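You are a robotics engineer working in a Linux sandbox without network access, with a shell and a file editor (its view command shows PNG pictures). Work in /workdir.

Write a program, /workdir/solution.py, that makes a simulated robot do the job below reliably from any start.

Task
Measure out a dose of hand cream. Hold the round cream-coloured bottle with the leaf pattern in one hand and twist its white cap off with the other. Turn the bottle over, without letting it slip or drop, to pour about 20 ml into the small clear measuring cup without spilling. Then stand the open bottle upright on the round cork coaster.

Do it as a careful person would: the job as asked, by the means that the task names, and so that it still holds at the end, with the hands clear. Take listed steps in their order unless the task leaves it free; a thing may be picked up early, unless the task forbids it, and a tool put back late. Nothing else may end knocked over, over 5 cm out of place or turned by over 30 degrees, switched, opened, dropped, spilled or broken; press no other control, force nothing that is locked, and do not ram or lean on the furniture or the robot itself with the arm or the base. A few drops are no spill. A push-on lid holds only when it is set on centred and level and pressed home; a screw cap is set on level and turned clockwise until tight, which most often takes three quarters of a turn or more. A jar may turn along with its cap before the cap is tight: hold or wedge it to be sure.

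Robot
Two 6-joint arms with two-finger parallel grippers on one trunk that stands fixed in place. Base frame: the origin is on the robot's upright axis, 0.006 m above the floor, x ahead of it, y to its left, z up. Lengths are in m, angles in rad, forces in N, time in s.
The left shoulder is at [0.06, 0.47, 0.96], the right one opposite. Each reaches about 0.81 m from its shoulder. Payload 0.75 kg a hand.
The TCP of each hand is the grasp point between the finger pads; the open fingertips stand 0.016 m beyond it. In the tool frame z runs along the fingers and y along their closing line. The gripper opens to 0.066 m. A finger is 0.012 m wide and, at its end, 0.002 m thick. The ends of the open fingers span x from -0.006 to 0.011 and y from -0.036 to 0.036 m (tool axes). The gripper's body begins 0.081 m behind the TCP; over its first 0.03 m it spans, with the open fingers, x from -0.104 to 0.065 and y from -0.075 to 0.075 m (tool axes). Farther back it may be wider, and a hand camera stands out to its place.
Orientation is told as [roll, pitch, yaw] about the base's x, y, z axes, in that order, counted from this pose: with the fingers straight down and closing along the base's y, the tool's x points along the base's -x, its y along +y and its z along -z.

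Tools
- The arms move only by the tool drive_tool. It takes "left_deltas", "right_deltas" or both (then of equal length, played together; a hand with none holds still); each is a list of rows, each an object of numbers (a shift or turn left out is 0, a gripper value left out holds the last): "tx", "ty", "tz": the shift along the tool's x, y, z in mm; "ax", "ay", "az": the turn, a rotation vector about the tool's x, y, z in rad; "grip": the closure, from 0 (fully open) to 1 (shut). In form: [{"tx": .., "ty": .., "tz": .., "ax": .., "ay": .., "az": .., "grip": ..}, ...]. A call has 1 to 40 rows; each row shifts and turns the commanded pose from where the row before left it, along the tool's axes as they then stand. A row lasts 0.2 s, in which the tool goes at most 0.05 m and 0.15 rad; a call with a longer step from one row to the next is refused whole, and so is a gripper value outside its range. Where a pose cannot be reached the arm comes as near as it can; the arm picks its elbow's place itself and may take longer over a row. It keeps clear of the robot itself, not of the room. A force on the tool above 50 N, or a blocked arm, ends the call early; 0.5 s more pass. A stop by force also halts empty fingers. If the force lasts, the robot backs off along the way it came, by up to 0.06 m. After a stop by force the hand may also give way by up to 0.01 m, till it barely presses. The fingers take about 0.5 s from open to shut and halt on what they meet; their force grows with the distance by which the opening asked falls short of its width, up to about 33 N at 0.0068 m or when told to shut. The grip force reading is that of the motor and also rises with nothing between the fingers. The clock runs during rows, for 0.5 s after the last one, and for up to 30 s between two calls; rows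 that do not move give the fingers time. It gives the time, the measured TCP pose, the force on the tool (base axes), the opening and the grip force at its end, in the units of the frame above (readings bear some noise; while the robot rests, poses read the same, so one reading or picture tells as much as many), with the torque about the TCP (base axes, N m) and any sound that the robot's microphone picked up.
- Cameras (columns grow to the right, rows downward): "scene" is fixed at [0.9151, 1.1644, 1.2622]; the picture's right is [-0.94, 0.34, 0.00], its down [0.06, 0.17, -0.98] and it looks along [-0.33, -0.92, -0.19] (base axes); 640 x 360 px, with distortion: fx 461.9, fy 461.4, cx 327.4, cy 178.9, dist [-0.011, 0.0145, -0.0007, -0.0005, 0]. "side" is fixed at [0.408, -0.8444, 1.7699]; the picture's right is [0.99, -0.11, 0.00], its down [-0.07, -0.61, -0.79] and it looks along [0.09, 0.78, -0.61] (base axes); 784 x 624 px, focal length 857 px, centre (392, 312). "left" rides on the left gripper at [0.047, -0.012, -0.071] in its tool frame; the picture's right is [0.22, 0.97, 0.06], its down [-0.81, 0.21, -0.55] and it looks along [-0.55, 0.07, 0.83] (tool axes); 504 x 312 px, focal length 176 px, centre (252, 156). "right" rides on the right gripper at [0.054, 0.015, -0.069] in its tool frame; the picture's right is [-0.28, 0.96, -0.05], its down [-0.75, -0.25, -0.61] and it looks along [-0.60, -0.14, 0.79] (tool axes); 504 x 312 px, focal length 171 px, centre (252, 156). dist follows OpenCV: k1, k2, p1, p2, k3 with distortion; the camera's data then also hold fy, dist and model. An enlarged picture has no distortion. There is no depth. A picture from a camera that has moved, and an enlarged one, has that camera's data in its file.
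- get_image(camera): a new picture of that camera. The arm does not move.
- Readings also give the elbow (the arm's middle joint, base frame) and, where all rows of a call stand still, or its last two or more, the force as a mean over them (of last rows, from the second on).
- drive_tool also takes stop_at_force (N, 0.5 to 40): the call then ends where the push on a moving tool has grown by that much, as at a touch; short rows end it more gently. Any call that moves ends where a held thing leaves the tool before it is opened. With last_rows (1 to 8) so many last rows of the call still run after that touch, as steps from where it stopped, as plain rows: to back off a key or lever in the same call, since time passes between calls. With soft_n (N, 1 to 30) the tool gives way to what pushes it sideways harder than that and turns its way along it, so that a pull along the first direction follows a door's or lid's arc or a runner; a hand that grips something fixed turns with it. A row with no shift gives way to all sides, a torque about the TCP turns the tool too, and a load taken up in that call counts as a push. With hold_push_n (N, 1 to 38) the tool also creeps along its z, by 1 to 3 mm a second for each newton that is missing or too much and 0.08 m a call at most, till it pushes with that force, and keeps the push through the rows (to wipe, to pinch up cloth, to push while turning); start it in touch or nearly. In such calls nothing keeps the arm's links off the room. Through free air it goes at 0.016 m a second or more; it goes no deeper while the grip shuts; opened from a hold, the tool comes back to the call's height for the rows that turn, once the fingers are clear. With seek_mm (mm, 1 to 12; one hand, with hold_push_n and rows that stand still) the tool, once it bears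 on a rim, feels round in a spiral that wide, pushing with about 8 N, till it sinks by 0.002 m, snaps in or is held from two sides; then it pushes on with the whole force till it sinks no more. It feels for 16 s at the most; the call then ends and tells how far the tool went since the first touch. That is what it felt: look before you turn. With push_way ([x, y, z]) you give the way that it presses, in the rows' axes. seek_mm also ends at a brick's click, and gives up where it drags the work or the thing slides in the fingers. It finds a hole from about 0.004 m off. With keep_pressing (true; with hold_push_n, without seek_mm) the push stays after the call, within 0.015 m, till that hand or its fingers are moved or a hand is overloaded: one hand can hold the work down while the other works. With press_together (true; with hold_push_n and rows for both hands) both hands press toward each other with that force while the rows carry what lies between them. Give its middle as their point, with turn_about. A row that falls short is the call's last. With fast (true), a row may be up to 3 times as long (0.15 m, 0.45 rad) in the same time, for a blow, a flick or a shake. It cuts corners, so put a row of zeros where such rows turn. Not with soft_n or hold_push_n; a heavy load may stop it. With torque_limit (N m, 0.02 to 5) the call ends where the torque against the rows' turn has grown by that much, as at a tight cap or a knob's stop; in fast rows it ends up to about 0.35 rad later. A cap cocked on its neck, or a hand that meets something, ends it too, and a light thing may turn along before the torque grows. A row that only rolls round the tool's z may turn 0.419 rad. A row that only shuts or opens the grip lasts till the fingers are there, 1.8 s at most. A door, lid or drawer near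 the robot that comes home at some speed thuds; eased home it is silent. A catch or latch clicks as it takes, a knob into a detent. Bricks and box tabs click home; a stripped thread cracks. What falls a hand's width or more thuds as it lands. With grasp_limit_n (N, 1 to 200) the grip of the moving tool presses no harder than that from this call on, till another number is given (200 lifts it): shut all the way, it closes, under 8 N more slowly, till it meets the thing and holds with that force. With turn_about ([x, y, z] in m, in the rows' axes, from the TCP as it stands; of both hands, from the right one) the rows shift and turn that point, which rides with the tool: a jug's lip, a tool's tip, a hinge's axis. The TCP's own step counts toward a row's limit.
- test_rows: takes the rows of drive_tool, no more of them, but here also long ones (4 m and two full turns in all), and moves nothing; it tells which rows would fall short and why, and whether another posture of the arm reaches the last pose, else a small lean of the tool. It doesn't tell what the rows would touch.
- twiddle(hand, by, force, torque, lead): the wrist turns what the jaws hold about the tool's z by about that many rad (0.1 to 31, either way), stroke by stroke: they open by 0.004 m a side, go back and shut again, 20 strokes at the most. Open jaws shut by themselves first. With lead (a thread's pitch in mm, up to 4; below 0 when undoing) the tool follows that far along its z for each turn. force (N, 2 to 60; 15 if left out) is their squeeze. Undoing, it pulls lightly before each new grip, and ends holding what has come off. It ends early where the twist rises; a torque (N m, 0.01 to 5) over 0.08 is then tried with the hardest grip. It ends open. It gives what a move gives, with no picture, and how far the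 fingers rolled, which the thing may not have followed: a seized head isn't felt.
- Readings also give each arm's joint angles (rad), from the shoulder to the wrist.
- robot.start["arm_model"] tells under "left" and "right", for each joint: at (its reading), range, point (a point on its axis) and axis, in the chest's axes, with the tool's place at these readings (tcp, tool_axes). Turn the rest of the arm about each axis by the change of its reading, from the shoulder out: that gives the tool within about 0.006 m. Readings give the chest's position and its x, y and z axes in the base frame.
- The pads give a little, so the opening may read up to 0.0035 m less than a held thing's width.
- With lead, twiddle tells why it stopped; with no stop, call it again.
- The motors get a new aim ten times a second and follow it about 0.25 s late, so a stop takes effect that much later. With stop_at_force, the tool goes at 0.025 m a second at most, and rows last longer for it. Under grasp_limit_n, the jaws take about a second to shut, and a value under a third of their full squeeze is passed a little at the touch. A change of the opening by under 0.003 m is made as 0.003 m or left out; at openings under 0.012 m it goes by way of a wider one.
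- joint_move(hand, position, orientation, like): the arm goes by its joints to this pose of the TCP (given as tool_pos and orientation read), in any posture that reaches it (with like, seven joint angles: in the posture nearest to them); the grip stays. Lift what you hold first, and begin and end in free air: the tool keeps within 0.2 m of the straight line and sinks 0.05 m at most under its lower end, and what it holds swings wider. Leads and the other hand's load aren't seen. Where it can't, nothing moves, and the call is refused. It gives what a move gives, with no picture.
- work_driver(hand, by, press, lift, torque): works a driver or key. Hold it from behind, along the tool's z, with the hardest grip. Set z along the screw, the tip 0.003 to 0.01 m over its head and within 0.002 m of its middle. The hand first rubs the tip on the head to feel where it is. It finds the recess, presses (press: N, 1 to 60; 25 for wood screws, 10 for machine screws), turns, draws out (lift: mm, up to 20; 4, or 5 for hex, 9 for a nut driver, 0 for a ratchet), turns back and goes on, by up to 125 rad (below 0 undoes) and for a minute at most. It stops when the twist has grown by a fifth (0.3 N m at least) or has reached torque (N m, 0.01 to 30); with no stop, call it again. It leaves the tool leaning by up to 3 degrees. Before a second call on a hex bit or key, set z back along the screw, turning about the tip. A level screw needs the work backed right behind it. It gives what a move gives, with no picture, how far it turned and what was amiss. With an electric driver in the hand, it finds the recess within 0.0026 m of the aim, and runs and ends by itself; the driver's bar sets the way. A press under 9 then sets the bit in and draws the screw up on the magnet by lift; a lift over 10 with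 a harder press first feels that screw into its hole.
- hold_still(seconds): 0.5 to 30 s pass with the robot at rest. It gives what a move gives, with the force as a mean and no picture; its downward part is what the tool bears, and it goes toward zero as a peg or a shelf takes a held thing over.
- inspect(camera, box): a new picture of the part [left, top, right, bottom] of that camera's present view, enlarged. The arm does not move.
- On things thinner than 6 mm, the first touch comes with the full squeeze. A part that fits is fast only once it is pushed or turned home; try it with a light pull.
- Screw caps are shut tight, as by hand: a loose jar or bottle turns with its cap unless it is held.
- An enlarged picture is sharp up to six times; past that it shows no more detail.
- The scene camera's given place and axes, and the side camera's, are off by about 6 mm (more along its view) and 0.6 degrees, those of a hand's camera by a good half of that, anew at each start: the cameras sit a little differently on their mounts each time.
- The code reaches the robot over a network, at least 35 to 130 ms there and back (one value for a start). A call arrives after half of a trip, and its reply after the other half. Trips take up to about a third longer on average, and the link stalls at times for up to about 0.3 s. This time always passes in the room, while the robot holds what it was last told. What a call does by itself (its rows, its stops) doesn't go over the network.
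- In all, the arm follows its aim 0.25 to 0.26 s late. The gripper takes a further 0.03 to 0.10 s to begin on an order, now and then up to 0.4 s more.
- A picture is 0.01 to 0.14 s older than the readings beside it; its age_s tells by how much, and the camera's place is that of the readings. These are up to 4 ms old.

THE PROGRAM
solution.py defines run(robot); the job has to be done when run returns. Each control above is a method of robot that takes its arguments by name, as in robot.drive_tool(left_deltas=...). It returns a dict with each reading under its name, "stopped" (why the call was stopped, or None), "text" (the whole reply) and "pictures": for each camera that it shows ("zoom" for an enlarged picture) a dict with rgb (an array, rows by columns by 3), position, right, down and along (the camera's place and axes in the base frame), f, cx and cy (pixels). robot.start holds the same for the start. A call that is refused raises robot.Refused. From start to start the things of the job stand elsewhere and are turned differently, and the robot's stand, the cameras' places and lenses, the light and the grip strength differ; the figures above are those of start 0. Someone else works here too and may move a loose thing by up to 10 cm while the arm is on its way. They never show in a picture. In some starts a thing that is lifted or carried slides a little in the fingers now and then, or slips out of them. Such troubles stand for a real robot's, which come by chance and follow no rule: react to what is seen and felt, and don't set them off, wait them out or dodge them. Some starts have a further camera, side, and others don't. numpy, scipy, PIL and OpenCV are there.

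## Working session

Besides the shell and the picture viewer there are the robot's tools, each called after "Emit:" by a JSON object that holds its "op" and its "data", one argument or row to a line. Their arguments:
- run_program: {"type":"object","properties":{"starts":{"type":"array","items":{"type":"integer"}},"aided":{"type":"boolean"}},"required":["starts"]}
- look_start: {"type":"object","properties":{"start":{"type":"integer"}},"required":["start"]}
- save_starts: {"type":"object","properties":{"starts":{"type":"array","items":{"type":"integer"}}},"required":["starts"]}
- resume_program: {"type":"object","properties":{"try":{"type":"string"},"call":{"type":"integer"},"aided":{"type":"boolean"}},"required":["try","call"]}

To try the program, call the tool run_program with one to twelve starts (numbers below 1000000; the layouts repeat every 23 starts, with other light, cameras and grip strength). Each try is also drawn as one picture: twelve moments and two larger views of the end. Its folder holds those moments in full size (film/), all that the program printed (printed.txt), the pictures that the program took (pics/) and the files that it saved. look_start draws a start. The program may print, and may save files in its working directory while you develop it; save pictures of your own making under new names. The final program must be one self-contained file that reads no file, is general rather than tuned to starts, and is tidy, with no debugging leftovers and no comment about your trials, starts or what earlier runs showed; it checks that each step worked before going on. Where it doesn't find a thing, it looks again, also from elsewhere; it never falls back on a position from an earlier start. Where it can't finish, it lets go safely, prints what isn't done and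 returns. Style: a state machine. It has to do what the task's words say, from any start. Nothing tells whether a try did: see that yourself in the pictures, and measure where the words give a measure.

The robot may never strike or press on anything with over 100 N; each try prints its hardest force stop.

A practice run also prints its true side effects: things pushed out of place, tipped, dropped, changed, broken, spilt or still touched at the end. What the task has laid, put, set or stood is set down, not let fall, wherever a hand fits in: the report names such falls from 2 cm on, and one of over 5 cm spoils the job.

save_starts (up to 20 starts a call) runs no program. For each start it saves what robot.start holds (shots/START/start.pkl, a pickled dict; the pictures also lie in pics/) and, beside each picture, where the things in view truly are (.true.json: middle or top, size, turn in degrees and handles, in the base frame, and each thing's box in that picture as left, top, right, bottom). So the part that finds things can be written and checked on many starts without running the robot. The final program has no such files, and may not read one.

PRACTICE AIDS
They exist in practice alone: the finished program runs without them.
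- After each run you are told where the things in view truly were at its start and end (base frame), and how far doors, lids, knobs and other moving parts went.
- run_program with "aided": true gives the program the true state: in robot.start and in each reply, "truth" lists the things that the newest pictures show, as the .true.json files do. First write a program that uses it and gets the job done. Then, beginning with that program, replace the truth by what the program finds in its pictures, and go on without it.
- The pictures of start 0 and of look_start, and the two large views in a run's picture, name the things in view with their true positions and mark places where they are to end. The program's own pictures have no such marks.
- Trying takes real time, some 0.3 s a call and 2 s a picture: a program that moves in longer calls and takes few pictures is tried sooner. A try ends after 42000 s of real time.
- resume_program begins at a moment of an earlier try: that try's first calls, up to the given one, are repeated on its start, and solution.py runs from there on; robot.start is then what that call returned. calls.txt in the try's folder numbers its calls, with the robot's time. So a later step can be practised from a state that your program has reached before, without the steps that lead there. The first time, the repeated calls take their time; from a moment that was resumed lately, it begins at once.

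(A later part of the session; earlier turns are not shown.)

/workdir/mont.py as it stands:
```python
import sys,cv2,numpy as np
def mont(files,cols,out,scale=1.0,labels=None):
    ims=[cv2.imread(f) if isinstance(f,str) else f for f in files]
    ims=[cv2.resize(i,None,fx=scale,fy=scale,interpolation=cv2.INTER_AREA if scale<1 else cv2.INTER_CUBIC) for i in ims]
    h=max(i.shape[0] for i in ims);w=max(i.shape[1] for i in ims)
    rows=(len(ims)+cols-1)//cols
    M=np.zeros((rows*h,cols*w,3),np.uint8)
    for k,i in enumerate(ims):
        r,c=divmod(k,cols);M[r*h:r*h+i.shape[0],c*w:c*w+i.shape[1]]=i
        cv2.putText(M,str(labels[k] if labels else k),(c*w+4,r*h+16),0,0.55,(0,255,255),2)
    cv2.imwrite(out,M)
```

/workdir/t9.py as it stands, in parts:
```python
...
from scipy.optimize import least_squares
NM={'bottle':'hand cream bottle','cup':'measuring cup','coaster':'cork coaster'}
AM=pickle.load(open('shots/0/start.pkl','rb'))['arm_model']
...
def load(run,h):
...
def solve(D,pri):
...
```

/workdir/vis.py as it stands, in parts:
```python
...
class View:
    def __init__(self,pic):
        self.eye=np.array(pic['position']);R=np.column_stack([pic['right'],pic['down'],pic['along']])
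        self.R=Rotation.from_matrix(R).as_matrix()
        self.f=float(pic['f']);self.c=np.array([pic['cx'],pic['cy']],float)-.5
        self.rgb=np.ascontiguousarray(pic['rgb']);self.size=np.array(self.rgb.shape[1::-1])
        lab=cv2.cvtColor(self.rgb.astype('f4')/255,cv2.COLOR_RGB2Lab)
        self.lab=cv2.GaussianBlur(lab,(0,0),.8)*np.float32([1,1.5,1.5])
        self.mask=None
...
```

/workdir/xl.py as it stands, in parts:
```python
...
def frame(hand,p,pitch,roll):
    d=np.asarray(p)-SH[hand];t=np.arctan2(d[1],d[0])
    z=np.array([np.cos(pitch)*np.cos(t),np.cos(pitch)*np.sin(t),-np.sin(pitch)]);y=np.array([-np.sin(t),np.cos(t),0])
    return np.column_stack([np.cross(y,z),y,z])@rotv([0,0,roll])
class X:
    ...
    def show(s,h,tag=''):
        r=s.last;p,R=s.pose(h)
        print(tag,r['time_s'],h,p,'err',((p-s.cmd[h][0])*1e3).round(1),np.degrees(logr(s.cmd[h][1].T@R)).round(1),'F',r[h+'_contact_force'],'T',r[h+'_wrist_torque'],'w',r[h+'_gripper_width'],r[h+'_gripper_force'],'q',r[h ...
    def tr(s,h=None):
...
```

View /workdir/v/a.png

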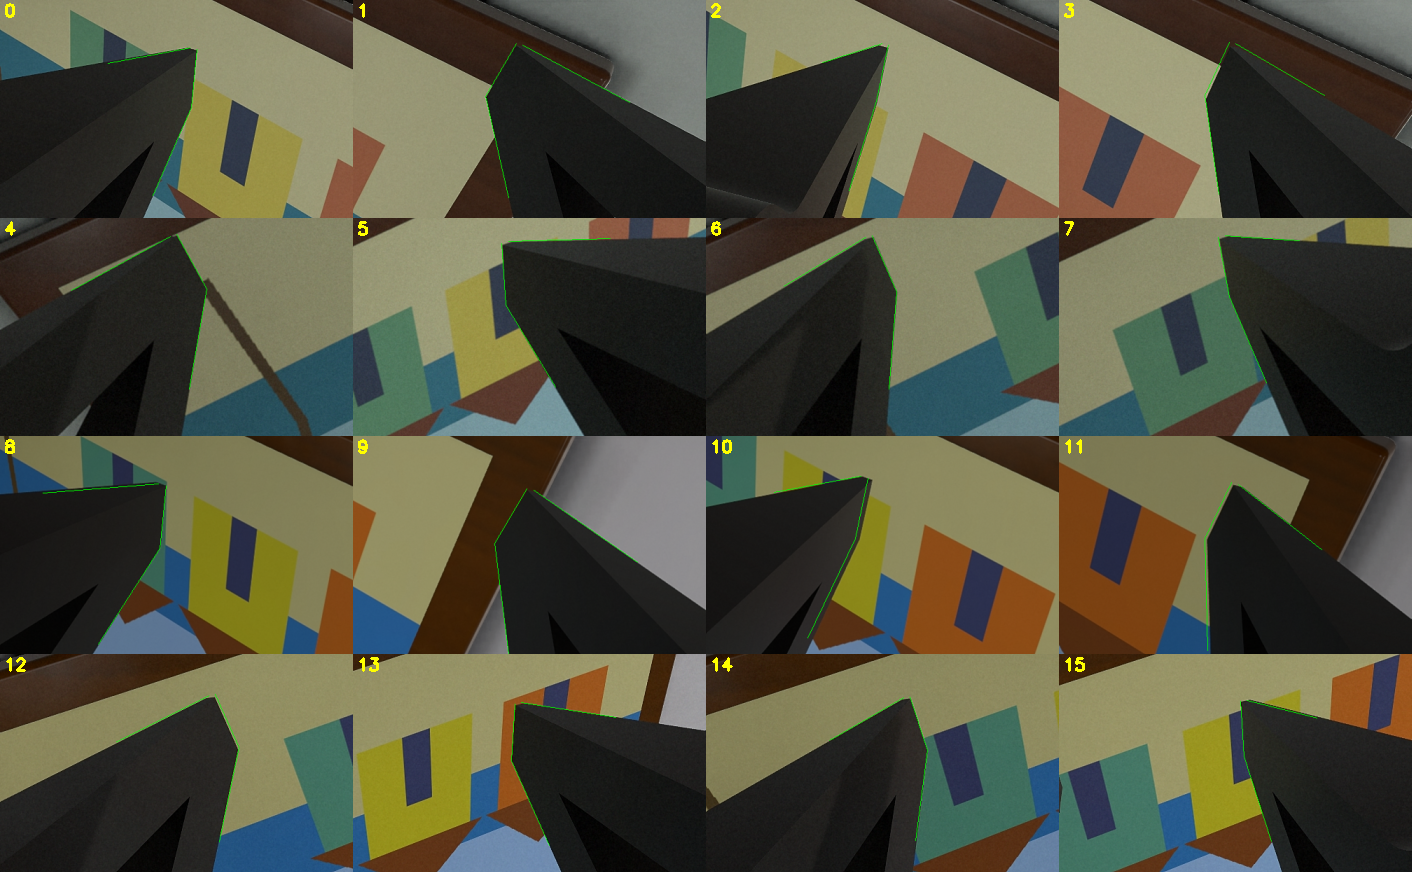

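```bash
cd /workdir; mkdir -p src; cat > src/a_geometry.py <<'E'
import cv2
import numpy as np
from scipy.spatial.transform import Rotation

UP = np.array([0.0, 0.0, 1.0])
DEG = np.pi / 180
HANDS = ("left", "right")


class Trouble(Exception):
    """A step did not work and cannot be mended."""


# ---------------------------------------------------------------------------- geometry

def norm(v):
    return np.linalg.norm(v, axis=-1)


def unit(v):
    return v / (np.linalg.norm(v, axis=-1, keepdims=True) + 1e-12)


def rot(v):
    return cv2.Rodrigues(np.asarray(v, float))[0]


def skew(v):
    return np.array([[0, -v[2], v[1]], [v[2], 0, -v[0]], [-v[1], v[0], 0]])


def angle(a, b):
    return np.arccos(np.clip(unit(a) @ unit(b), -1, 1))


def across(axis):
    """Two unit vectors at right angles to the axis and to each other."""
    first = unit(skew(axis) @ np.eye(3)[np.argmin(np.abs(axis))])
    return np.array([first, skew(axis) @ first])


class Shape:
    """A solid of revolution, given as (radius, height) pairs in mm from its foot up."""

    def __init__(self, kind, profile_mm, step=0.003):
        self.kind, self.step = kind, step
        self.profile = np.array(profile_mm, float) / 1000
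        self.radius, self.height = self.profile[:, 0].max(), self.profile[-1, 1]

    def outline(self, eye, foot, axis):
        """Points and outward normals of the silhouette as seen from the eye."""
        rise = (eye - foot) @ axis
        toward = eye - foot - rise * axis
        away, toward = norm(toward) + 1e-9, unit(toward)
        closed = np.vstack([[0, 0], self.profile, [0, self.height]])
        out_r, out_h = (unit(np.diff(closed, axis=0))[:, ::-1] * [1, -1]).T
        cos = (out_r * closed[:-1, 0] + out_h * (closed[:-1, 1] - rise)) / (out_r * away + 1e-12)
        grazing = np.arccos(np.clip(cos, -1, 1))
        path = np.column_stack([np.repeat(self.profile, 2, 0), np.repeat(grazing, 2)[1:-1]])
        legs = np.diff(path, axis=0)
        length = np.hypot(norm(legs[:, :2]), legs[:, 2] * path[:-1, 0])
        length[1::2] *= np.abs(cos[1:-1]) < 1
        run = np.r_[0, np.cumsum(length)]
        count = max(4, int(run[-1] / self.step))
        at = (np.arange(count) + 0.5) / count * run[-1]
        leg = np.searchsorted(run, at) - 1
        half = path[leg] + legs[leg] * ((at - run[leg]) / length[leg])[:, None]
        r, h, turn = np.vstack([half, half[::-1] * [1, 1, -1]]).T
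        spoke = np.outer(np.cos(turn), toward) + np.outer(np.sin(turn), skew(axis) @ toward)
        points = foot + spoke * r[:, None] + np.outer(h, axis)
        rays = unit(points - eye)
        normals = unit(np.cross(spoke @ skew(axis), rays))
        core = foot + np.outer(np.clip(h, 0.002, self.height - 0.002), axis)
        normals *= np.sign(np.sum(normals * (points - core), 1))[:, None]
        depths = 0.008 * np.sinh(np.linspace(-3.7, 3.7, 41))
        beside = (points + 0.0007 * normals)[:, None] + rays[:, None] * depths[:, None]
        free = ~self.contains(beside, foot, axis).any(1)
        return points[free], normals[free]

    def contains(self, points, foot, axis):
        h = (points - foot) @ axis
        r = norm(points - foot - h[..., None] * axis)
        return r < np.interp(h, self.profile[:, 1], self.profile[:, 0], left=0, right=0)


class Fingertip:
    """The three edges that outline an open finger's end in its hand's camera."""
    kind, radius, height = "finger", 0.012, 0.0
    EDGES_MM = (((12.8, 8.8, -1.8), (9.0, 1.2, 16.5), (1, 0, 0)),
                ((9.0, 0.1, 16.5), (-1.0, 0.0, 16.5), (0, -1, 1)),
                ((-1.0, 0.0, 16.5), (-7.1, 1.7, -0.8), (-1, -1, 0)))

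    def __init__(self, side, tool_axes):
        self.to_base = tool_axes * [1, side, 1]

    def outline(self, eye, foot, axis):
        points, normals = [], []
        for start, end, outward in np.array(self.EDGES_MM) @ self.to_base.T / 1000:
            edge = foot + np.linspace(start, end, 18)[2:-2]
            normal = unit(np.cross(end - start, edge - eye))
            points.append(edge)
            normals.append(normal * np.sign(normal @ outward)[:, None])
        return np.vstack(points), np.vstack(normals)


BODY_MM = [(27.4, 0), (29.6, 1.3), (30, 3.5), (30, 32.7), (30.3, 33.7), (30.3, 100), (29.2, 107),
           (27.2, 112), (13.1, 135.7), (12, 139.4), (12, 149.5), (15, 149.8)]
CAPPED = Shape("bottle", BODY_MM + [(15, 168.8), (14.5, 170.1)])
OPENED = Shape("bottle", BODY_MM + [(15, 151.5), (12, 152), (12, 167)])
CAP = Shape("bottle", [(15, 0), (15, 14.7), (14.5, 16)], 0.0015)
CUP = Shape("cup", [(16.9, 0), (18.2, 1.6), (24.05, 54.6)], 0.002)
COASTER = Shape("coaster", [(46.1, 0), (46.2, 3.3), (45.7, 4.8)])
E
cat > src/b_arm.py <<'E'


# ---------------------------------------------------------------------------- arms

class Arm:
    """An arm as its motors read it.

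    A stance is (x, y, z, pitch, roll): the fingers point away from the shoulder, in the arm's
    upright plane, pitched down from level and rolled about themselves. Round things need no more,
    and the wrist may pass through straight without flipping.
    """
    JOINTS = [0, 1, 3, 4, 5, 6]

    def __init__(self, name, start):
        model = start["arm_model"][name]
        chest = np.array(start["chest position"])
        self.name = name
        self.at, self.limits, self.points, self.axes = (
            np.array(model[key], float)[self.JOINTS] for key in ("at", "range", "point", "axis"))
        self.points, self.axes = self.points + chest, unit(self.axes)
        self.tcp = model["tcp"] + chest
        self.tool_axes = Rotation.from_matrix(np.array(model["tool_axes"]).T).as_matrix()
        self.shoulder = self.points[1]
        links = np.diff([self.shoulder, self.points[2], self.points[4], self.tcp], axis=0)
        self.lengths = norm(links)
        self.mirror = np.sign(self.axes[0, 2])
        outward = np.cross(self.axes[1], UP)
        self.zero = self.at[[1, 2, 4]] - np.diff(np.r_[0, np.arctan2(links @ outward, links[:, 2])])
        self.zero = (self.zero + np.pi) % (2 * np.pi) - np.pi
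        self.read(start)
        self.aim = self.stance()
        self.loaded = False

    def chain(self, joints):
        """Points and axes of the joints, and the tool's place and axes."""
        turn, shift, points, axes = np.eye(3), np.zeros(3), [], []
        for point, axis, change in zip(self.points, self.axes, joints - self.at):
            points.append(turn @ point + shift)
            axes.append(turn @ axis)
            step = rot(axes[-1] * change)
            turn, shift = step @ turn, step @ (shift - points[-1]) + points[-1]
        return np.array(points), np.array(axes), turn @ self.tcp + shift, turn @ self.tool_axes

    def read(self, reply):
        self.joints = np.array(reply[self.name + "_joint angles"])[self.JOINTS]
        self.width = reply[self.name + "_gripper_width"]
        self.force = np.array(reply.get(self.name + "_mean force", reply[self.name + "_contact_force"]))
        tool_axes = Rotation.from_euler("xyz", reply[self.name + "_orientation"]).as_matrix()
        self.sharpen(np.array(reply[self.name + "_tool_pos"]), tool_axes * [-1, 1, -1])

    def sharpen(self, position, tool_axes):
        """Refines the coarsely rounded joint angles by the tool's pose."""
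        points, axes, tcp, now = self.chain(self.joints)
        slope = np.vstack([np.cross(axes, tcp - points).T * 10, axes.T * 2, np.eye(6) * 0.3])
        miss = np.r_[(position - tcp) * 10, Rotation.from_matrix(tool_axes @ now.T).as_rotvec() * 2]
        self.joints = self.joints + np.linalg.lstsq(slope, np.r_[miss, np.zeros(6)], rcond=None)[0]

    def heading(self, point):
        """The level direction from the shoulder to a point."""
        return unit(np.r_[point[:2] - self.shoulder[:2], 0])

    def distance(self, point):
        return norm(point[:2] - self.shoulder[:2])

    def axes_at(self, stance):
        ahead = self.heading(stance)
        z, y = ahead * np.cos(stance[3]) - UP * np.sin(stance[3]), skew(UP) @ ahead
        return np.column_stack([skew(y) @ z, y, z]) @ rot([0, 0, stance[4]])

    def stance(self):
        """The stance nearest to the present readings."""
        _, _, tcp, tool_axes = self.chain(self.joints)
        pitch = np.arctan2(-tool_axes[2, 2], tool_axes[:, 2] @ self.heading(tcp))
        rolled = self.axes_at(np.r_[tcp, pitch, 0]).T @ tool_axes
        return np.r_[tcp, pitch, np.arctan2(rolled[1, 0], rolled[0, 0])]

    def joints_at(self, stance):
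        upper, fore, hand = self.lengths
        out = self.distance(stance) - hand * np.cos(stance[3])
        up = stance[2] - self.shoulder[2] + hand * np.sin(stance[3])
        cos = (out ** 2 + up ** 2 - upper ** 2 - fore ** 2) / (2 * upper * fore)
        bend = np.arccos(np.clip(cos, -1, 1))
        lean = np.arctan2(out, up) - np.arctan2(fore * np.sin(bend), upper + fore * np.cos(bend))
        shoulder, elbow, wrist = self.zero + [lean, bend, np.pi / 2 + stance[3] - lean - bend]
        ahead = self.heading(stance)
        swing = np.arctan2(ahead[1], ahead[0])
        return np.array([swing * self.mirror, shoulder, elbow, 0, wrist, stance[4] * self.mirror])

    def reaches(self, stance, slack=0.04):
        joints = self.joints_at(stance)
        inside = (joints > self.limits[:, 0] + slack) & (joints < self.limits[:, 1] - slack)
        return inside.all() and joints[2] - self.zero[1] > 0.12 + 2 * slack
E
cat > src/c_view.py <<'E'


# ---------------------------------------------------------------------------- pictures

def picture_pose(picture):
    axes = np.column_stack([picture["right"], picture["down"], picture["along"]])
    return np.array(picture["position"], float), Rotation.from_matrix(axes).as_matrix()


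class Lens:
    """A pinhole camera at a place."""

    def __init__(self, picture, eye, axes):
        self.eye, self.axes, self.f = eye, axes, float(picture["f"])
        self.centre = np.array([picture["cx"], picture["cy"]], float) - 0.5
        self.size = np.array(picture["rgb"].shape[1::-1])

    def project(self, points):
        local = (points - self.eye) @ self.axes
        return local[..., :2] / np.maximum(local[..., 2:], 1e-3) * self.f + self.centre

    def ray(self, pixels):
        flat = (np.asarray(pixels) - self.centre) / self.f
        return unit(np.concatenate([flat, np.ones_like(flat[..., :1])], -1) @ self.axes.T)

    def inside(self, pixels, margin=3):
        return ((pixels >= margin) & (pixels <= self.size - 1 - margin)).all(-1)

    def pixels_per_metre(self, point):
        return self.f / max((point - self.eye) @ self.axes[:, 2], 0.04)

    def contour(self, shape, foot, axis):
        """The silhouette's points, their pixels and their normals in the picture."""
        points, normals = shape.outline(self.eye, foot, axis)
        return points, self.project(points), unit((normals @ self.axes)[:, :2])


class Match:
    """A shape's outline laid on a picture."""

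    def __init__(self, view, shape, foot, axis, share=0.0, seen=0.0, evidence=None):
        self.view, self.shape, self.foot, self.axis = view, shape, foot, axis
        self.share = share        # part of the outline in view that lies on edges
        self.seen = seen          # part of the whole outline that does
        self.evidence = evidence  # what the edges say about shift, turn and size


class View(Lens):
    """A picture, with the means to find outlines in it."""

    def __init__(self, picture, eye, axes, camera=None, moment=None):
        super().__init__(picture, eye, axes)
        self.camera, self.moment = camera, moment
        self.rgb = np.ascontiguousarray(picture["rgb"])
        if "dist" in picture:
            ideal = np.array([[self.f, 0, self.centre[0]], [0, self.f, self.centre[1]], [0, 0, 1]])
            real = ideal.copy()
            real[1, 1] = picture["fy"]
            self.rgb = cv2.undistort(self.rgb, real, np.array(picture["dist"], float), None, ideal)
        lab = cv2.cvtColor(self.rgb.astype("f4") / 255, cv2.COLOR_RGB2Lab)
        self.lab = cv2.GaussianBlur(lab, (0, 0), 0.8) * np.float32([1, 1.5, 1.5])

    @staticmethod
    def sample(image, pixels):
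        grid = np.asarray(pixels, "f4").reshape(-1, pixels.shape[-2], 2)
        values = cv2.remap(image, grid, None, cv2.INTER_LINEAR, borderMode=cv2.BORDER_REPLICATE)
        return values.reshape(pixels.shape[:-1] + image.shape[2:])

    def edges(self, pixels, normals, spread):
        """How far along each normal the likeliest edge lies, and a weight for it."""
        steps = np.arange(-int(2 * spread) - 3, int(2 * spread) + 4.0)
        lines = pixels[:, None] + steps[:, None] * normals[:, None]
        sideways = (normals[:, ::-1] * [1, -1])[:, None]
        colour = np.mean([self.sample(self.lab, lines + s * sideways) for s in (-1.5, 0, 1.5)], 0)
        change = norm(colour[:, 2:] - colour[:, :-2])
        before, here, after, steps = change[:, :-2], change[:, 1:-1], change[:, 2:], steps[2:-2]
        peak = (here >= after) & (here > before) & (here > 2)
        merit = peak * here / (here + 8) * np.exp(-0.5 * (steps / spread) ** 2)
        best = np.arange(len(pixels)), merit.argmax(1)
        bend = np.minimum((before - 2 * here + after)[best], -1e-6)
        offset = steps[best[1]] + peak[best] * 0.5 * (before - after)[best] / bend
        return offset, (peak * here / (here + 4))[best]

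    def grain(self, shrink=1.0, blur=0.9):
        """Edge direction at each pixel as (cos, sin) of twice its angle, faded where edges are weak."""
        small = cv2.resize(self.lab, None, fx=shrink, fy=shrink, interpolation=cv2.INTER_AREA)
        small = cv2.GaussianBlur(small, (0, 0), blur)
        dx, dy = cv2.Sobel(small, -1, 1, 0) / 4, cv2.Sobel(small, -1, 0, 1) / 4
        xx, yy, xy = (dx * dx).sum(-1), (dy * dy).sum(-1), (dx * dy).sum(-1)
        return np.dstack([xx - yy, 2 * xy]) / (xx + yy + 16)[..., None]

    def search(self, shape, foot, axis, reach, turn=0.0, scale=0.0):
        """Slides the outline over the picture, by up to `reach` metres, to where it fits best."""
        middle = foot + axis * shape.height / 2
        extent = np.ptp(np.clip(self.contour(shape, foot, axis)[1], 0, self.size), axis=0).max()
        shrink = min(1.0, (110 if shape.height > 0.1 else 50) / max(extent, 1))
        span = int(reach * self.pixels_per_metre(middle) * shrink) + 1
        grain = np.pad(self.grain(shrink), ((2 * span, 2 * span), (2 * span, 2 * span), (0, 0)))
        cos, sin = grain[..., 0].copy(), grain[..., 1].copy()
        far = np.add.outer(*[np.linspace(-1, 1, 2 * span + 1, dtype="f4") ** 2] * 2)
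        found = []
        for twist in np.linspace(-turn, turn, 2 * round(turn / 0.05) + 1) * (turn > 0.025):
            for stretch in 1 + np.linspace(-scale, scale, 2 * round(scale / 0.06) + 1) * (scale > 0.03):
                tilted = rot(unit(middle - self.eye) * twist) @ axis
                centre = self.eye + (middle - self.eye) * stretch
                base = centre - tilted * shape.height / 2
                _, pixels, normals = self.contour(shape, base, tilted)
                corners = np.round((pixels + 0.5) * shrink - 0.5).astype(int) + span
                score = np.zeros_like(far)
                for (x, y), (nx, ny) in zip(corners, normals.astype("f4")):
                    window = np.s_[max(y, 0):max(y + len(far), 0), max(x, 0):max(x + len(far), 0)]
                    if cos[window].shape == far.shape:
                        score += cos[window] * (nx * nx - ny * ny) + sin[window] * (2 * nx * ny)
                score = score / len(pixels) - 0.04 * far
                y, x = np.unravel_index(score.argmax(), score.shape)
                slide = self.axes[:, :2] @ [x - span, y - span] / shrink / self.pixels_per_metre(centre)
                found.append((score[y, x], base + slide, tilted))
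        return max(found, key=lambda entry: entry[0])[1:]

    def fit(self, shape, foot, axis, tilt=0.05, capture=0.003):
        """Draws the outline onto the edges that lie within about `capture` metres of it."""
        first_foot, first_axis = foot, axis
        scale = self.pixels_per_metre(foot + axis * shape.height / 2)
        stiffness = np.diag([0.02 ** -2] * 3 + [tilt ** -2] * 2)
        for spread in np.geomspace(max(capture * scale, 2.5), max(0.0005 * scale, 1.2), 7):
            points, pixels, normals = self.contour(shape, foot, axis)
            shown = self.inside(pixels)
            if shown.sum() < 8:
                return Match(self, shape, foot, axis)
            points, pixels, normals = points[shown], pixels[shown], normals[shown]
            offset, weight = self.edges(pixels, normals, spread)
            local, sideways = (points - self.eye) @ self.axes, across(axis)
            pull = np.column_stack([normals, -np.sum(normals * local[:, :2], 1) / local[:, 2]])
            pull = pull * (self.f / local[:, 2:]) @ self.axes.T
            levers = points - foot
            slope = np.column_stack([pull, np.cross(levers, pull) @ sideways.T])
            back = stiffness @ np.r_[first_foot - foot, sideways @ skew(axis) @ first_axis]
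            step = np.zeros(5)
            for _ in range(4):
                trust = weight / (1 + ((offset - slope @ step) / (0.6 * spread)) ** 2) ** 2
                weighted = slope.T * trust / spread ** 2
                step = np.linalg.solve(weighted @ slope + stiffness, weighted @ offset + back)
            foot, axis = foot + step[:3], rot(step[3:] @ sideways) @ axis
        left = offset - slope @ step
        good = (weight > 0) & (np.abs(left) < 0.8 * spread)
        rows = np.column_stack([pull @ self.axes, np.cross(levers, pull) @ self.axes,
                                np.sum(levers * pull, 1), -left])
        noise = np.hypot(0.15, 0.00012 * scale) * np.sqrt(len(shown))
        evidence = np.linalg.qr(rows * (np.sqrt(trust) * good)[:, None] / noise, mode="r")[:7]
        return Match(self, shape, foot, axis, good.mean(), good.sum() / len(shown), evidence)
E
cat > src/d_world.py <<'E'


# ---------------------------------------------------------------------------- calibration

class Place:
    """Where a thing is for a while: standing on the sideboard, or fixed in a hand."""

    def __init__(self, unknowns, hand=None, axis=UP, raised=0.0):
        self.unknowns, self.hand, self.axis, self.raised = unknowns, hand, axis, raised


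class World:
    """One least-squares estimate of the arms' and cameras' errors and of the things' places.

    Every sighting adds to it. Poses come with their twist (shift at the origin, then turn) for a
    change of each unknown. A moment holds each arm's joint readings and whether it bears the bottle.
    """

    def __init__(self, arms, pictures):
        self.arms, self.sightings = arms, []
        self.values, self.priors, self.spreads = np.zeros(0), np.zeros(0), np.zeros(0)
        self.covariance = np.zeros((0, 0))
        self.offsets = {h: self.add(0, np.array([0.7, 0.7, 0.7, 2.5, 1.5, 2.5]) * DEG) for h in HANDS}
        self.bases = {h: self.add(0, [0.004] * 3) for h in HANDS}
        self.flexes = {h: self.add(0, np.array([0.06, 0.08, 0.3]) * DEG) for h in HANDS}
        self.sizes = {kind: self.add(0, [0.015]) for kind in ("bottle", "cup", "coaster")}
        self.sizes["finger"] = self.add(0, [1e-4])
        self.top = self.add(arms["left"].shoulder[2] - 0.08, [0.02])
        self.mounts, self.mount_errors = {}, {}
        for name, picture in pictures.items():
            eye, axes = picture_pose(picture)
            if name in HANDS:
                _, _, tcp, tool_axes = arms[name].chain(arms[name].joints)
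                self.mounts[name] = tool_axes.T @ (eye - tcp), tool_axes.T @ axes
                self.mount_errors[name] = self.add(0, [0.003, 0.003, 0.005] + [0.3 * DEG] * 3)
            else:
                self.mounts[name] = eye, axes
                self.mount_errors[name] = self.add(0, [0.005, 0.005, 0.009] + [0.45 * DEG] * 3)

    def add(self, value, spread):
        """New unknowns with their prior; returns their slice."""
        first, value = len(self.values), value + np.zeros(len(spread))
        self.values, self.priors = np.r_[self.values, value], np.r_[self.priors, value]
        self.spreads = np.r_[self.spreads, spread]
        self.covariance = np.pad(self.covariance, (0, len(spread)))
        self.covariance[first:, first:] = np.diag(np.square(spread))
        return slice(first, len(self.values))

    def standing(self, foot, spread=0.1, raised=0.0):
        return Place(self.add(foot[:2], [spread] * 2), raised=raised)

    def held(self, hand, foot, axis, spread=0.005, tilt=0.08):
        """A place in a hand; foot and axis are in the tool's frame."""
        return Place(self.add(np.r_[foot, 0, 0], np.r_[np.ones(3) * spread, tilt, tilt]), hand, axis)

    @property
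    def table(self):
        return self.values[self.top][0]

    def now(self):
        return {name: (arm.joints, arm.loaded) for name, arm in self.arms.items()}

    def tool(self, hand, moment=None):
        """The true place and axes of a tool."""
        joints, loaded = (moment or self.now())[hand]
        arm, bending = self.arms[hand], [1, 2, 4]
        points, axes, tcp, _ = arm.chain(joints)
        masses = np.array([0.8, 0.7, 0.8, 0.25 * loaded])
        centres = np.array([points[1] + points[2], points[2] + points[4], points[4] + tcp, 2 * tcp]) / 2
        torques = np.array([9.8 * axes[j] @ skew(UP) @ (masses[k:] @ (centres[k:] - points[j]))
                            for k, j in enumerate(bending)])
        joints = joints + self.values[self.offsets[hand]]
        joints[bending] += self.values[self.flexes[hand]] * torques
        points, axes, tcp, tool_axes = arm.chain(joints)
        shift = self.values[self.bases[hand]]
        screws = np.hstack([np.cross(points + shift, axes), axes]).T
        twist = np.zeros((6, len(self.values)))
        twist[:, self.offsets[hand]] = screws
        twist[:, self.flexes[hand]] = screws[:, bending] * torques
        twist[:3, self.bases[hand]] = np.eye(3)
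        return tcp + shift, tool_axes, twist

    def camera(self, name, moment=None):
        (eye, axes), error = self.mounts[name], self.values[self.mount_errors[name]]
        eye, axes = eye + axes @ error[:3], axes @ rot(error[3:])
        twist = np.zeros((6, len(self.values)))
        if name in HANDS:
            tcp, tool_axes, twist = self.tool(name, moment)
            eye, axes = tcp + tool_axes @ eye, tool_axes @ axes
        twist[:, self.mount_errors[name]] = np.block([[axes, skew(eye) @ axes], [0 * axes, axes]])
        return eye, axes, twist

    def in_hand(self, place):
        """Foot and axis of a held thing in the tool's frame."""
        values = self.values[place.unknowns]
        return values[:3].copy(), rot(values[3:] @ across(place.axis)) @ place.axis

    def pose(self, place, moment=None):
        """Foot and axis of a thing in the base frame."""
        if place.hand is None:
            twist = np.zeros((6, len(self.values)))
            twist[:2, place.unknowns], twist[2, self.top] = np.eye(2), 1
            return np.r_[self.values[place.unknowns], self.table + place.raised], place.axis, twist
        tcp, tool_axes, twist = self.tool(place.hand, moment)
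        foot, axis = self.in_hand(place)
        foot, sideways = tcp + tool_axes @ foot, tool_axes @ across(place.axis).T
        twist[:, place.unknowns] = np.block([[tool_axes, skew(foot) @ sideways],
                                             [0 * tool_axes, sideways]])
        return foot, tool_axes @ axis, twist

    def expected(self, camera, place, moment):
        """Foot and axis in a camera's frame, and their slope."""
        eye, axes, camera_twist = self.camera(camera, moment)
        foot, axis, twist = self.pose(place, moment)
        shift, turn = np.split(twist - camera_twist, 2)
        slope = np.vstack([axes.T @ (shift - skew(foot) @ turn), axes.T @ turn])
        return axes.T @ (foot - eye), axes.T @ axis, slope

    def doubt(self, camera, place):
        """How unsure a thing's look from a camera is: sideways, in depth and in turn."""
        slope = self.expected(camera, place, None)[2]
        spread = np.sqrt(np.sum(slope @ self.covariance * slope, 1))
        return spread[:2].max(), spread[2], spread[3:].max()

    def misfit(self, sighting):
        """A sighting's residuals in standard deviations, and their slope."""
        camera, moment, place, kind, seen_foot, seen_axis, evidence = sighting
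        foot, axis, slope = self.expected(camera, place, moment)
        size = np.zeros(len(self.values))
        size[self.sizes[kind]] = 1
        miss = evidence @ np.r_[foot - seen_foot, skew(seen_axis) @ axis, size @ self.values, 1]
        slope = evidence[:, :7] @ np.vstack([slope, size])
        play = np.hstack([slope[:, self.offsets[h]] * [4, 5, 5, 12, 12, 12] for h in HANDS]) * 1e-4
        whiten = np.linalg.inv(np.linalg.cholesky(np.eye(len(miss)) + play @ play.T))
        return whiten @ miss, whiten @ slope

    @staticmethod
    def sighting(match, place):
        view = match.view
        return (view.camera, view.moment, place, match.shape.kind,
                (match.foot - view.eye) @ view.axes, match.axis @ view.axes, match.evidence)

    def surprise(self, match, place):
        """By how many standard deviations a match is at odds with what is known."""
        miss, slope = self.misfit(self.sighting(match, place))
        spread = np.eye(len(miss)) + slope @ self.covariance @ slope.T
        return np.sqrt(miss @ np.linalg.solve(spread, miss))

    def learn(self, match, place):
        self.sightings.append(self.sighting(match, place))
        for sweep in range(8):
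            normal = np.diag(self.spreads ** -2)
            pull = (self.priors - self.values) / self.spreads ** 2
            for sighting in self.sightings:
                miss, slope = self.misfit(sighting)
                newest = sweep < 2 and sighting is self.sightings[-1]
                trust = 1.0 if newest else 1 / (1 + miss @ miss / 20)
                normal += trust * slope.T @ slope
                pull -= trust * slope.T @ miss
            self.covariance = np.linalg.inv(normal)
            step = self.covariance @ pull
            self.values = self.values + step
            if sweep >= 2 and step @ pull < 0.3:
                break
E
cat > src/e_rig.py <<'E'


# ---------------------------------------------------------------------------- moving and looking

class Rig:
    """Moves the arms and takes pictures, in calibrated coordinates."""

    def __init__(self, robot):
        self.robot, self.pictures = robot, dict(robot.start["pictures"])
        self.time = robot.start["time_s"]
        self.arms = {name: Arm(name, robot.start) for name in HANDS}
        self.world = World(self.arms, self.pictures)
        self.fixed_cameras = [name for name in self.pictures if name not in HANDS]

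    def call(self, control, **arguments):
        reply = getattr(self.robot, control)(**arguments)
        self.time = reply.get("time_s", self.time)
        for arm in self.arms.values():
            if arm.name + "_joint angles" in reply:
                arm.read(reply)
        return reply

    def jump(self, hand, stance):
        """Goes to a stance given outright, so that the commanded pose is known."""
        arm = self.arms[hand]
        orientation = Rotation.from_matrix(arm.axes_at(stance) * [-1, 1, -1]).as_euler("xyz")
        self.call("joint_move", hand=hand, position=stance[:3].tolist(), orientation=orientation.tolist())
        arm.aim = stance

    def drive(self, hand, stances, grip=None, **options):
        """One row to each stance. Returns why the arm was stopped, if it was."""
        arm = self.arms[hand]
        for first in range(0, len(stances), 40):
            rows = []
            for stance in stances[first:first + 40]:
                axes = arm.axes_at(arm.aim)
                turn = Rotation.from_matrix(axes.T @ arm.axes_at(stance)).as_rotvec()
                step = np.r_[1000 * (stance - arm.aim)[:3] @ axes, turn]
                rows.append(dict(zip(("tx", "ty", "tz", "ax", "ay", "az"), step.tolist())))
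                arm.aim = stance
            if grip is not None:
                rows[0]["grip"] = grip
            stopped = self.call("drive_tool", **{hand + "_deltas": rows}, **options)["stopped"]
            if stopped:
                arm.aim = arm.stance()
                return stopped
        return None

    def line(self, hand, start, end, speed=0.12, spin=0.6):
        """The stances of a straight move, eased in and out, one for each row."""
        arm, change = self.arms[hand], end - start
        turn = norm(change[3:]) + angle(arm.heading(start), arm.heading(end))
        count = int(np.ceil(max(norm(change[:3]) / speed, turn / spin) / 0.2 + 1e-9))
        steps = np.r_[0.5, np.ones(count - 1), 0.5] if count > 1 else np.ones(1)
        return [start + change * part for part in np.cumsum(steps) / steps.sum()]

    def move(self, hand, stance, speed=0.12, spin=0.6, **options):
        return self.drive(hand, self.line(hand, self.arms[hand].aim, stance, speed, spin), **options)

    def grip(self, hand, closure, **options):
        self.drive(hand, [self.arms[hand].aim] * 3, grip=closure, **options)
        return self.arms[hand].width

    def tool_at(self, hand, stance):
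        """The true place and axes that the tool has when its readings are those of a stance."""
        arm = self.arms[hand]
        return self.world.tool(hand, {hand: (arm.joints_at(stance), arm.loaded)})[:2]

    def correction(self, hand, tcp, axes, goal):
        """The change of stance that takes a true tool pose to a goal."""
        point, target, direction, wanted = goal
        turn = np.zeros(2)
        pivots = np.column_stack([skew(UP) @ self.arms[hand].heading(tcp), axes[:, 2]])
        if direction is not None:
            slope = -skew(axes @ direction) @ pivots
            turn = np.linalg.solve(slope.T @ slope + 0.02 * np.eye(2), slope.T @ (wanted - axes @ direction))
        return np.r_[target - tcp - rot(pivots @ turn) @ axes @ point, turn]

    def stance_for(self, hand, goal, pitch, roll):
        """The stance, near a pitch and roll, that meets a goal.

        A goal is a point in the tool's frame and its target in the base frame, then a direction in
        the tool's frame and the one wanted of it (or None twice, to keep pitch and roll).
        """
        stance = np.r_[goal[1], pitch, roll]
        stance[:3] -= self.arms[hand].axes_at(stance) @ goal[0]
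        for _ in range(8):
            change = self.correction(hand, *self.tool_at(hand, stance), goal)
            stance = stance + change
            if norm(change) < 3e-4:
                break
        return stance

    def settle(self, hand, goal, within=0.001, tries=5):
        """Takes up sag and friction till the readings meet a goal. Returns the miss that is left."""
        arm = self.arms[hand]
        for attempt in range(tries + 1):
            change = self.correction(hand, *self.world.tool(hand)[:2], goal)
            if attempt == tries or ((np.abs(change[:3]) < within).all() and norm(change[3:]) < 0.8 * DEG):
                return change[:3]
            self.move(hand, arm.aim + change * (0.9 if attempt < 2 else 0.7), speed=0.04)

    def lens(self, camera, moment=None):
        return Lens(self.pictures[camera], *self.world.camera(camera, moment)[:2])

    def view(self, camera, box=None):
        """A new picture, or an enlarged one of a box."""
        if box is None:
            picture = self.call("get_image", camera=camera)["pictures"][camera]
        else:
            picture = self.call("inspect", camera=camera, box=box)["pictures"]["zoom"]
        if camera in HANDS:
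            (eye, axes), (mount, mount_axes) = picture_pose(picture), self.world.mounts[camera]
            self.arms[camera].sharpen(eye - axes @ mount_axes.T @ mount, axes @ mount_axes.T)
        return View(picture, *self.world.camera(camera)[:2], camera, self.world.now())

    def zoom(self, camera, points, margin):
        """An enlarged picture of some points with a margin in metres; None if they are out of view."""
        lens = self.lens(camera)
        pixels = lens.project(points)
        if lens.inside(pixels).mean() < 0.3:
            return None
        pixels = np.clip(pixels, 0, lens.size)
        low, high = pixels.min(0), pixels.max(0)
        half = np.maximum((high - low) / 2 + margin * lens.pixels_per_metre(points.mean(0)), lens.size / 12)
        half = np.minimum(half, lens.size / 2)
        middle = np.clip((low + high) / 2, half, lens.size - half)
        return self.view(camera, np.round(np.r_[middle - half, middle + half]).astype(int).tolist())

    def spot(self, camera, shape, place, slack=0.0):
        """Looks for a thing near where it is believed to be."""
        foot, axis, _ = self.world.pose(place)
        sideways, depth, turn = self.world.doubt(camera, place)
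        reach = 3 * sideways + 0.005 + slack
        view = self.zoom(camera, self.lens(camera).contour(shape, foot, axis)[0], reach)
        if view is None:
            return Match(None, shape, foot, axis)
        scale = (2.5 * depth + slack) / norm(foot - view.eye)
        tilt = 1e-4 if shape.kind == "finger" else max(turn, 0.02)
        return view.fit(shape, *view.search(shape, foot, axis, reach, 2 * turn, min(scale, 0.3)), tilt)

    def calibrate_fingers(self, hand):
        """Ties a hand's camera to its open fingertips."""
        found = 0
        for side in (-1, 1):
            place = self.world.held(hand, [0, side * self.arms[hand].width / 2, 0], UP, 0.0002, 0.003)
            match = self.spot(hand, Fingertip(side, self.world.tool(hand)[1]), place)
            if match.seen > 0.7 and self.world.surprise(match, place) < 8:
                self.world.learn(match, place)
                found += 1
        return found == 2
E
cat > dbg.py <<'E'
"""development-only hooks: logging, overlays, checkpoints"""
import pickle,os,time,numpy as np,cv2
np.set_printoptions(precision=4,suppress=True,linewidth=220)
S=dict(n=0,truth={},last=None)
NM={'bottle':'hand cream bottle','cup':'measuring cup','coaster':'cork coaster'}
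def install(g,verbose=True):
    Rig,View,World=g['Rig'],g['View'],g['World']
    os.makedirs('dbg',exist_ok=True)
    call=Rig.call
    def call2(self,control,**k):
        r=call(self,control,**k);S['n']+=1;S['last']=r
        if 'truth' in r: S['truth']={t['name']:t for t in r['truth']}
        if r['stopped']: print(f"[{S['n']}] STOPPED",control,r['stopped'])
        for l in r['text'].split('\n'):
            if any(w in l for w in('short','sound','heard','microphone')): print(f"[{S['n']}] TEXT",l)
        return r
    Rig.call=call2
    spot=Rig.spot
    def spot2(self,camera,shape,place,*a,**k):
        d=self.world.doubt(camera,place);f=self.world.pose(place)[0]
        m=spot(self,camera,shape,place,*a,**k)
        if m.view is None: print('   spot',camera,shape.kind,'out of view');return m
        s=self.world.surprise(m,place) if m.evidence is not None else -1
        print(f"   [{S['n']}] spot {camera} {shape.kind} share {m.share:.2f} seen {m.seen:.2f} surprise {s:.1f} doubt {d[0]*1e3:.1f} moved",((m.foot-f)*1e3).round(1))
        overlay(m,f'{m.seen:.2f} s{s:.1f}');return m
    Rig.spot=spot2
def overlay(m,txt=''):
    im=m.view.rgb[...,::-1].copy()
    for u in m.view.contour(m.shape,m.foot,m.axis)[1]:
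        if np.abs(u).max()<5000: cv2.circle(im,tuple(np.round(u*8).astype(int)),7,(0,255,0),-1,cv2.LINE_AA,3)
    cv2.putText(im,txt,(4,im.shape[0]-6),0,.6,(0,255,255),2)
    cv2.imwrite(f"dbg/{S['n']:03d}_{m.view.camera}_{m.shape.kind}.jpg",im)
def show(rig,h,tag=''):
    a=rig.arms[h];e=a.stance()-a.aim
    print(f"[{S['n']}] {tag} t={rig.time} {h} aim",a.aim[:3],np.degrees(a.aim[3:]).round(1),'lag',(e[:3]*1e3).round(1),np.degrees(e[3:]).round(1),'F',a.force,'T',S['last'].get(h+'_wrist_torque'),'w',a.width,S['last'].get(h+'_gripper_force'),'q',a.joints[3:].round(2))
def truth(rig,h=None):
    for n in('hand cream bottle','lid'):
        t=S['truth'].get(n)
        if t:
            e=''
            if h: p,R,_=rig.world.tool(h);e=(R.T@(np.array(t['centre'])-p)*1e3).round(1)
            print('      ',n[-6:],*[f'{k}={v}' for k,v in t.items() if k not in('size','box','name')],'in tool',e)
def checkpoint(obj,rig,name):
    r=rig.robot;rig.robot=None;pickle.dump((obj,S['n']),open(name+'.pkl','wb'));rig.robot=r;print('CHECKPOINT',name,'call',S['n'])
def restore(path):
    obj,S['n']=pickle.load(open(path,'rb'));return obj
E
cat src/[a-e]_*.py > core.py
cat > solution.py <<'E'
import sys; sys.path.insert(0,'/workdir')
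import core,dbg,time
from core import *
from dbg import show,truth
dbg.install(vars(core))
def run(robot):
    rig=Rig(robot);W=rig.world;T={t['name']:t for t in robot.start['truth']}
    th={k:(s,W.standing(np.array(T[dbg.NM[k]]['centre']),.01)) for k,s in(('bottle',CAPPED),('cup',CUP),('coaster',COASTER))}
    def look(cam,ks=th):
        for k in ks:
            m=rig.spot(cam,*th[k])
            if m.seen>.5 and m.share>.7 and W.surprise(m,th[k][1])<10: W.learn(m,th[k][1])
    look('scene')
    B=W.pose(th['bottle'][1])[0]
    for h,s in(('left',1),('right',-1)):
        a=rig.arms[h];print(a.zero,a.lengths,a.joints,a.joints_at(a.stance()))
        rig.jump(h,np.r_[a.shoulder+a.heading(B)*.3+UP*.3,60*DEG,0])
        print(rig.calibrate_fingers(h));look(h)
        rig.move(h,np.r_[a.shoulder+a.heading(B)*.42+UP*.22,30*DEG,s*100*DEG]);look(h)
        rig.move(h,np.r_[a.shoulder+a.heading(B)*.36+UP*.2,50*DEG,0]);look(h)
        print(np.degrees(W.values[W.offsets[h]]),W.values[W.mount_errors[h]])
    print('table',W.table,[W.pose(p)[0] for s,p in th.values()],[W.values[s] for s in W.sizes.values()])
    h='right';a=rig.arms[h];al=20*DEG;up=np.array([-np.cos(al),0,-np.sin(al)])
    def goal(back): return (np.array([.003,0,back]),W.pose(th['bottle'][1])[0]+UP*.08,up,UP)
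    for back in(.12,.06):
        rig.move(h,rig.stance_for(h,goal(back),al,0));show(rig,h);print(rig.settle(h,goal(back),.002 if back>.1 else .001));show(rig,h)
        look(h,['bottle','cup'])
    dbg.checkpoint((rig,th),rig,'pre')
    for back in(.035,.02,.003):
        rig.move(h,a.aim+rig.correction(h,*W.tool(h)[:2],goal(back)),speed=.04);print(rig.settle(h,goal(back),tries=0),rig.settle(h,goal(back),tries=2));show(rig,h);truth(rig,h)
    look(h,['bottle']);look('left',['bottle'])
    rig.grip(h,1);show(rig,h);truth(rig,h)
    rig.spot(h,*th['bottle']);rig.spot('left',*th['bottle']);rig.spot('scene',*th['bottle']);truth(rig,h)
    p,R,_=W.tool(h);held=W.held(h,R.T@(W.pose(th['bottle'][1])[0]-p),R.T@UP);a.loaded=True
    for dz in(.01,.01,.03):
        rig.move(h,a.aim+[0,0,dz,0,0],speed=.04);show(rig,h);truth(rig,h)
    for c in(h,'left','scene'): rig.spot(c,CAPPED,held);truth(rig,h)
    dbg.checkpoint((rig,th,held),rig,'lift')
    rig.move(h,a.aim+[0,0,.05,0,0],speed=.04)
    for r in(45,90,135,170,90,0):
        rig.move(h,np.r_[a.aim[:4],r*DEG]);rig.spot(h,CAPPED,held);rig.spot('scene',CAPPED,held);show(rig,h);truth(rig,h)
E
cat > sd.py <<'E'
import sys,glob,os,cv2
from mont import mont
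d=sorted(glob.glob('runs/*'),key=os.path.getmtime)[-1] if len(sys.argv)<2 or sys.argv[1]=='-' else sorted(glob.glob('runs/'+sys.argv[1]))[0]
fs=sorted(glob.glob(d+'/dbg/*'+(sys.argv[5] if len(sys.argv)>5 else '')+'*.jpg'))
lo,hi=(int(sys.argv[2]),int(sys.argv[3])) if len(sys.argv)>3 else (0,9999)
fs=[f for f in fs if lo<=int(os.path.basename(f).split('_')[0])<=hi]
cols=int(sys.argv[4]) if len(sys.argv)>4 else 4;w=min(504,1800//cols)
ims=[cv2.imread(f) for f in fs];ims=[cv2.resize(i,None,fx=(k:=min(w/i.shape[1],w*.62/i.shape[0])),fy=k,interpolation=cv2.INTER_AREA) for i in ims]
mont(ims,cols,'v/a.png',labels=[os.path.basename(f)[:-4] for f in fs]);print(d,len(fs))
E
```

```text
(no output)
```

Emit:
{"op": "run_program", "data": {
  "starts": [1],
  "aided": true
}}

```text
start 1: the program ran to its end; ended at 63 s after 79 calls; force stops 0; side effects: cream pump is still touched; picture: runs/008_start1/film.png
truly, at the start (base frame, m): hand cream bottle middle [0.473, -0.033, 0.962], turned -23.0 degrees; measuring cup middle [0.62, -0.16, 0.906], turned 147.0 degrees; cork coaster middle [0.703, 0.116, 0.88], turned 76.0 degrees; lid middle [0.473, -0.033, 1.041], turned -23.0 degrees
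truly, at the end (base frame, m): hand cream bottle middle [0.477, -0.031, 1.032], turned -23.0 degrees; measuring cup middle [0.62, -0.16, 0.906], turned 147.0 degrees; cork coaster middle [0.703, 0.116, 0.88], turned 76.0 degrees; lid middle [0.479, -0.027, 1.112], turned -23.0 degrees; second sideboard drawer middle [0.524, 0.071, 0.74], slid to 0.0 (shut 0.0, open 0.288); third sideboard drawer middle [0.555, -0.353, 0.74], slid to 0.0 (shut 0.0, open 0.288)
truly, parts that move: second sideboard drawer slides from 0 (shut) to 288 (open) mm: 0 at the start, 0 to 0 on the way, 0 at the end; third sideboard drawer slides from 0 (shut) to 288 (open) mm: 0 at the start, 0 to 0 on the way, 0 at the end
87]
       bottle centre=[0.478, -0.032, 1.03] yaw=-70.0 tilt=81 foot_top_z=[0.987, 1.074] in tool [-1.7  0.7 -2.1]
       lid centre=[0.514, -0.101, 1.043] yaw=-70.0 tilt=81 foot_top_z=[1.027, 1.059] in tool [-75.3   0.5 -30.4]
   [69] spot right bottle share 0.95 seen 0.71 surprise 1.5 doubt 5.0 moved [ 2.6  1.6 -6.2]
   [70] spot scene bottle share 0.83 seen 0.83 surprise 0.8 doubt 5.3 moved [-2.1  1.6 -3.6]
[70]  t=53.4 right aim [ 0.4757 -0.0299  1.068 ] [ 19.7 135. ] lag [  0.2   1.7 -37.6] [ 3.8 -0.2] F [ 0.5  6.4 -5. ] T None w 0.0547 None q [1.09 0.01 1.26]
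       bottle centre=[0.478, -0.033, 1.031] yaw=136.0 tilt=117 foot_top_z=[0.958, 1.104] in tool [-0.4  1.5 -2.9]
       lid centre=[0.485, -0.103, 0.994] yaw=136.0 tilt=117 foot_top_z=[0.974, 1.015] in tool [-75.    0.6 -30.2]
   [72] spot right bottle share 0.90 seen 0.66 surprise 1.2 doubt 5.0 moved [ 1.1  3.2 -4.9]
   [73] spot scene bottle share 0.83 seen 0.83 surprise 0.6 doubt 5.4 moved [-2.6  2.1 -2.3]
[73]  t=55.7 right aim [ 0.4757 -0.0299  1.068 ] [ 19.7 170. ] lag [  0.7   1.1 -37.9] [ 3.7 -0.3] F [ 2.4  5.5 -5.5] T None w 0.0547 None q [1.4  0.   1.56]
       bottle centre=[0.478, -0.033, 1.03] yaw=124.0 tilt=135 foot_top_z=[0.942, 1.119] in tool [ 0.8  0.3 -2.6]
       lid centre=[0.451, -0.082, 0.974] yaw=124.0 tilt=135 foot_top_z=[0.954, 0.994] in tool [-73.5   0.1 -29.9]
   [75] spot right bottle share 0.78 seen 0.58 surprise 0.9 doubt 5.0 moved [ 3.8 -0.6 -3.2]
   [76] spot scene bottle share 0.81 seen 0.81 surprise 0.5 doubt 5.3 moved [ 1.2 -0.4 -1.1]
[76]  t=59.1 right aim [ 0.4757 -0.0299  1.068 ] [19.7 90. ] lag [  0.6   1.3 -37.1] [3.7 0.5] F [ 4.5  6.4 -6.8] T None w 0.0547 None q [0.72 0.01 0.86]
       bottle centre=[0.478, -0.032, 1.032] yaw=-70.0 tilt=82 foot_top_z=[0.989, 1.074] in tool [-0.8  1.  -2.5]
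       lid centre=[0.515, -0.102, 1.044] yaw=-70.0 tilt=82 foot_top_z=[1.027, 1.06] in tool [-76.    1.2 -30.1]
   [78] spot right bottle share 0.76 seen 0.56 surprise 1.2 doubt 5.0 moved [5.7 2.8 1.3]
   [79] spot scene bottle share 0.87 seen 0.87 surprise 1.6 doubt 5.2 moved [ 4.8 -7.5 -1. ]
[79]  t=63.0 right aim [ 0.4757 -0.0299  1.068 ] [19.7  0. ] lag [ -0.3   2.  -38.2] [4.  0.1] F [ 5.7  5.9 -7.3] T None w 0.0547 None q [-0.08  0.01  0.09]
       bottle centre=[0.477, -0.031, 1.032] yaw=-23.0 tilt=3 foot_top_z=[0.947, 1.118] in tool [-1.5 -2.3 -2.8]
       lid centre=[0.479, -0.027, 1.112] yaw=-23.0 tilt=3 foot_top_z=[1.103, 1.12] in tool [-76.8  -2.3 -30.4]
```

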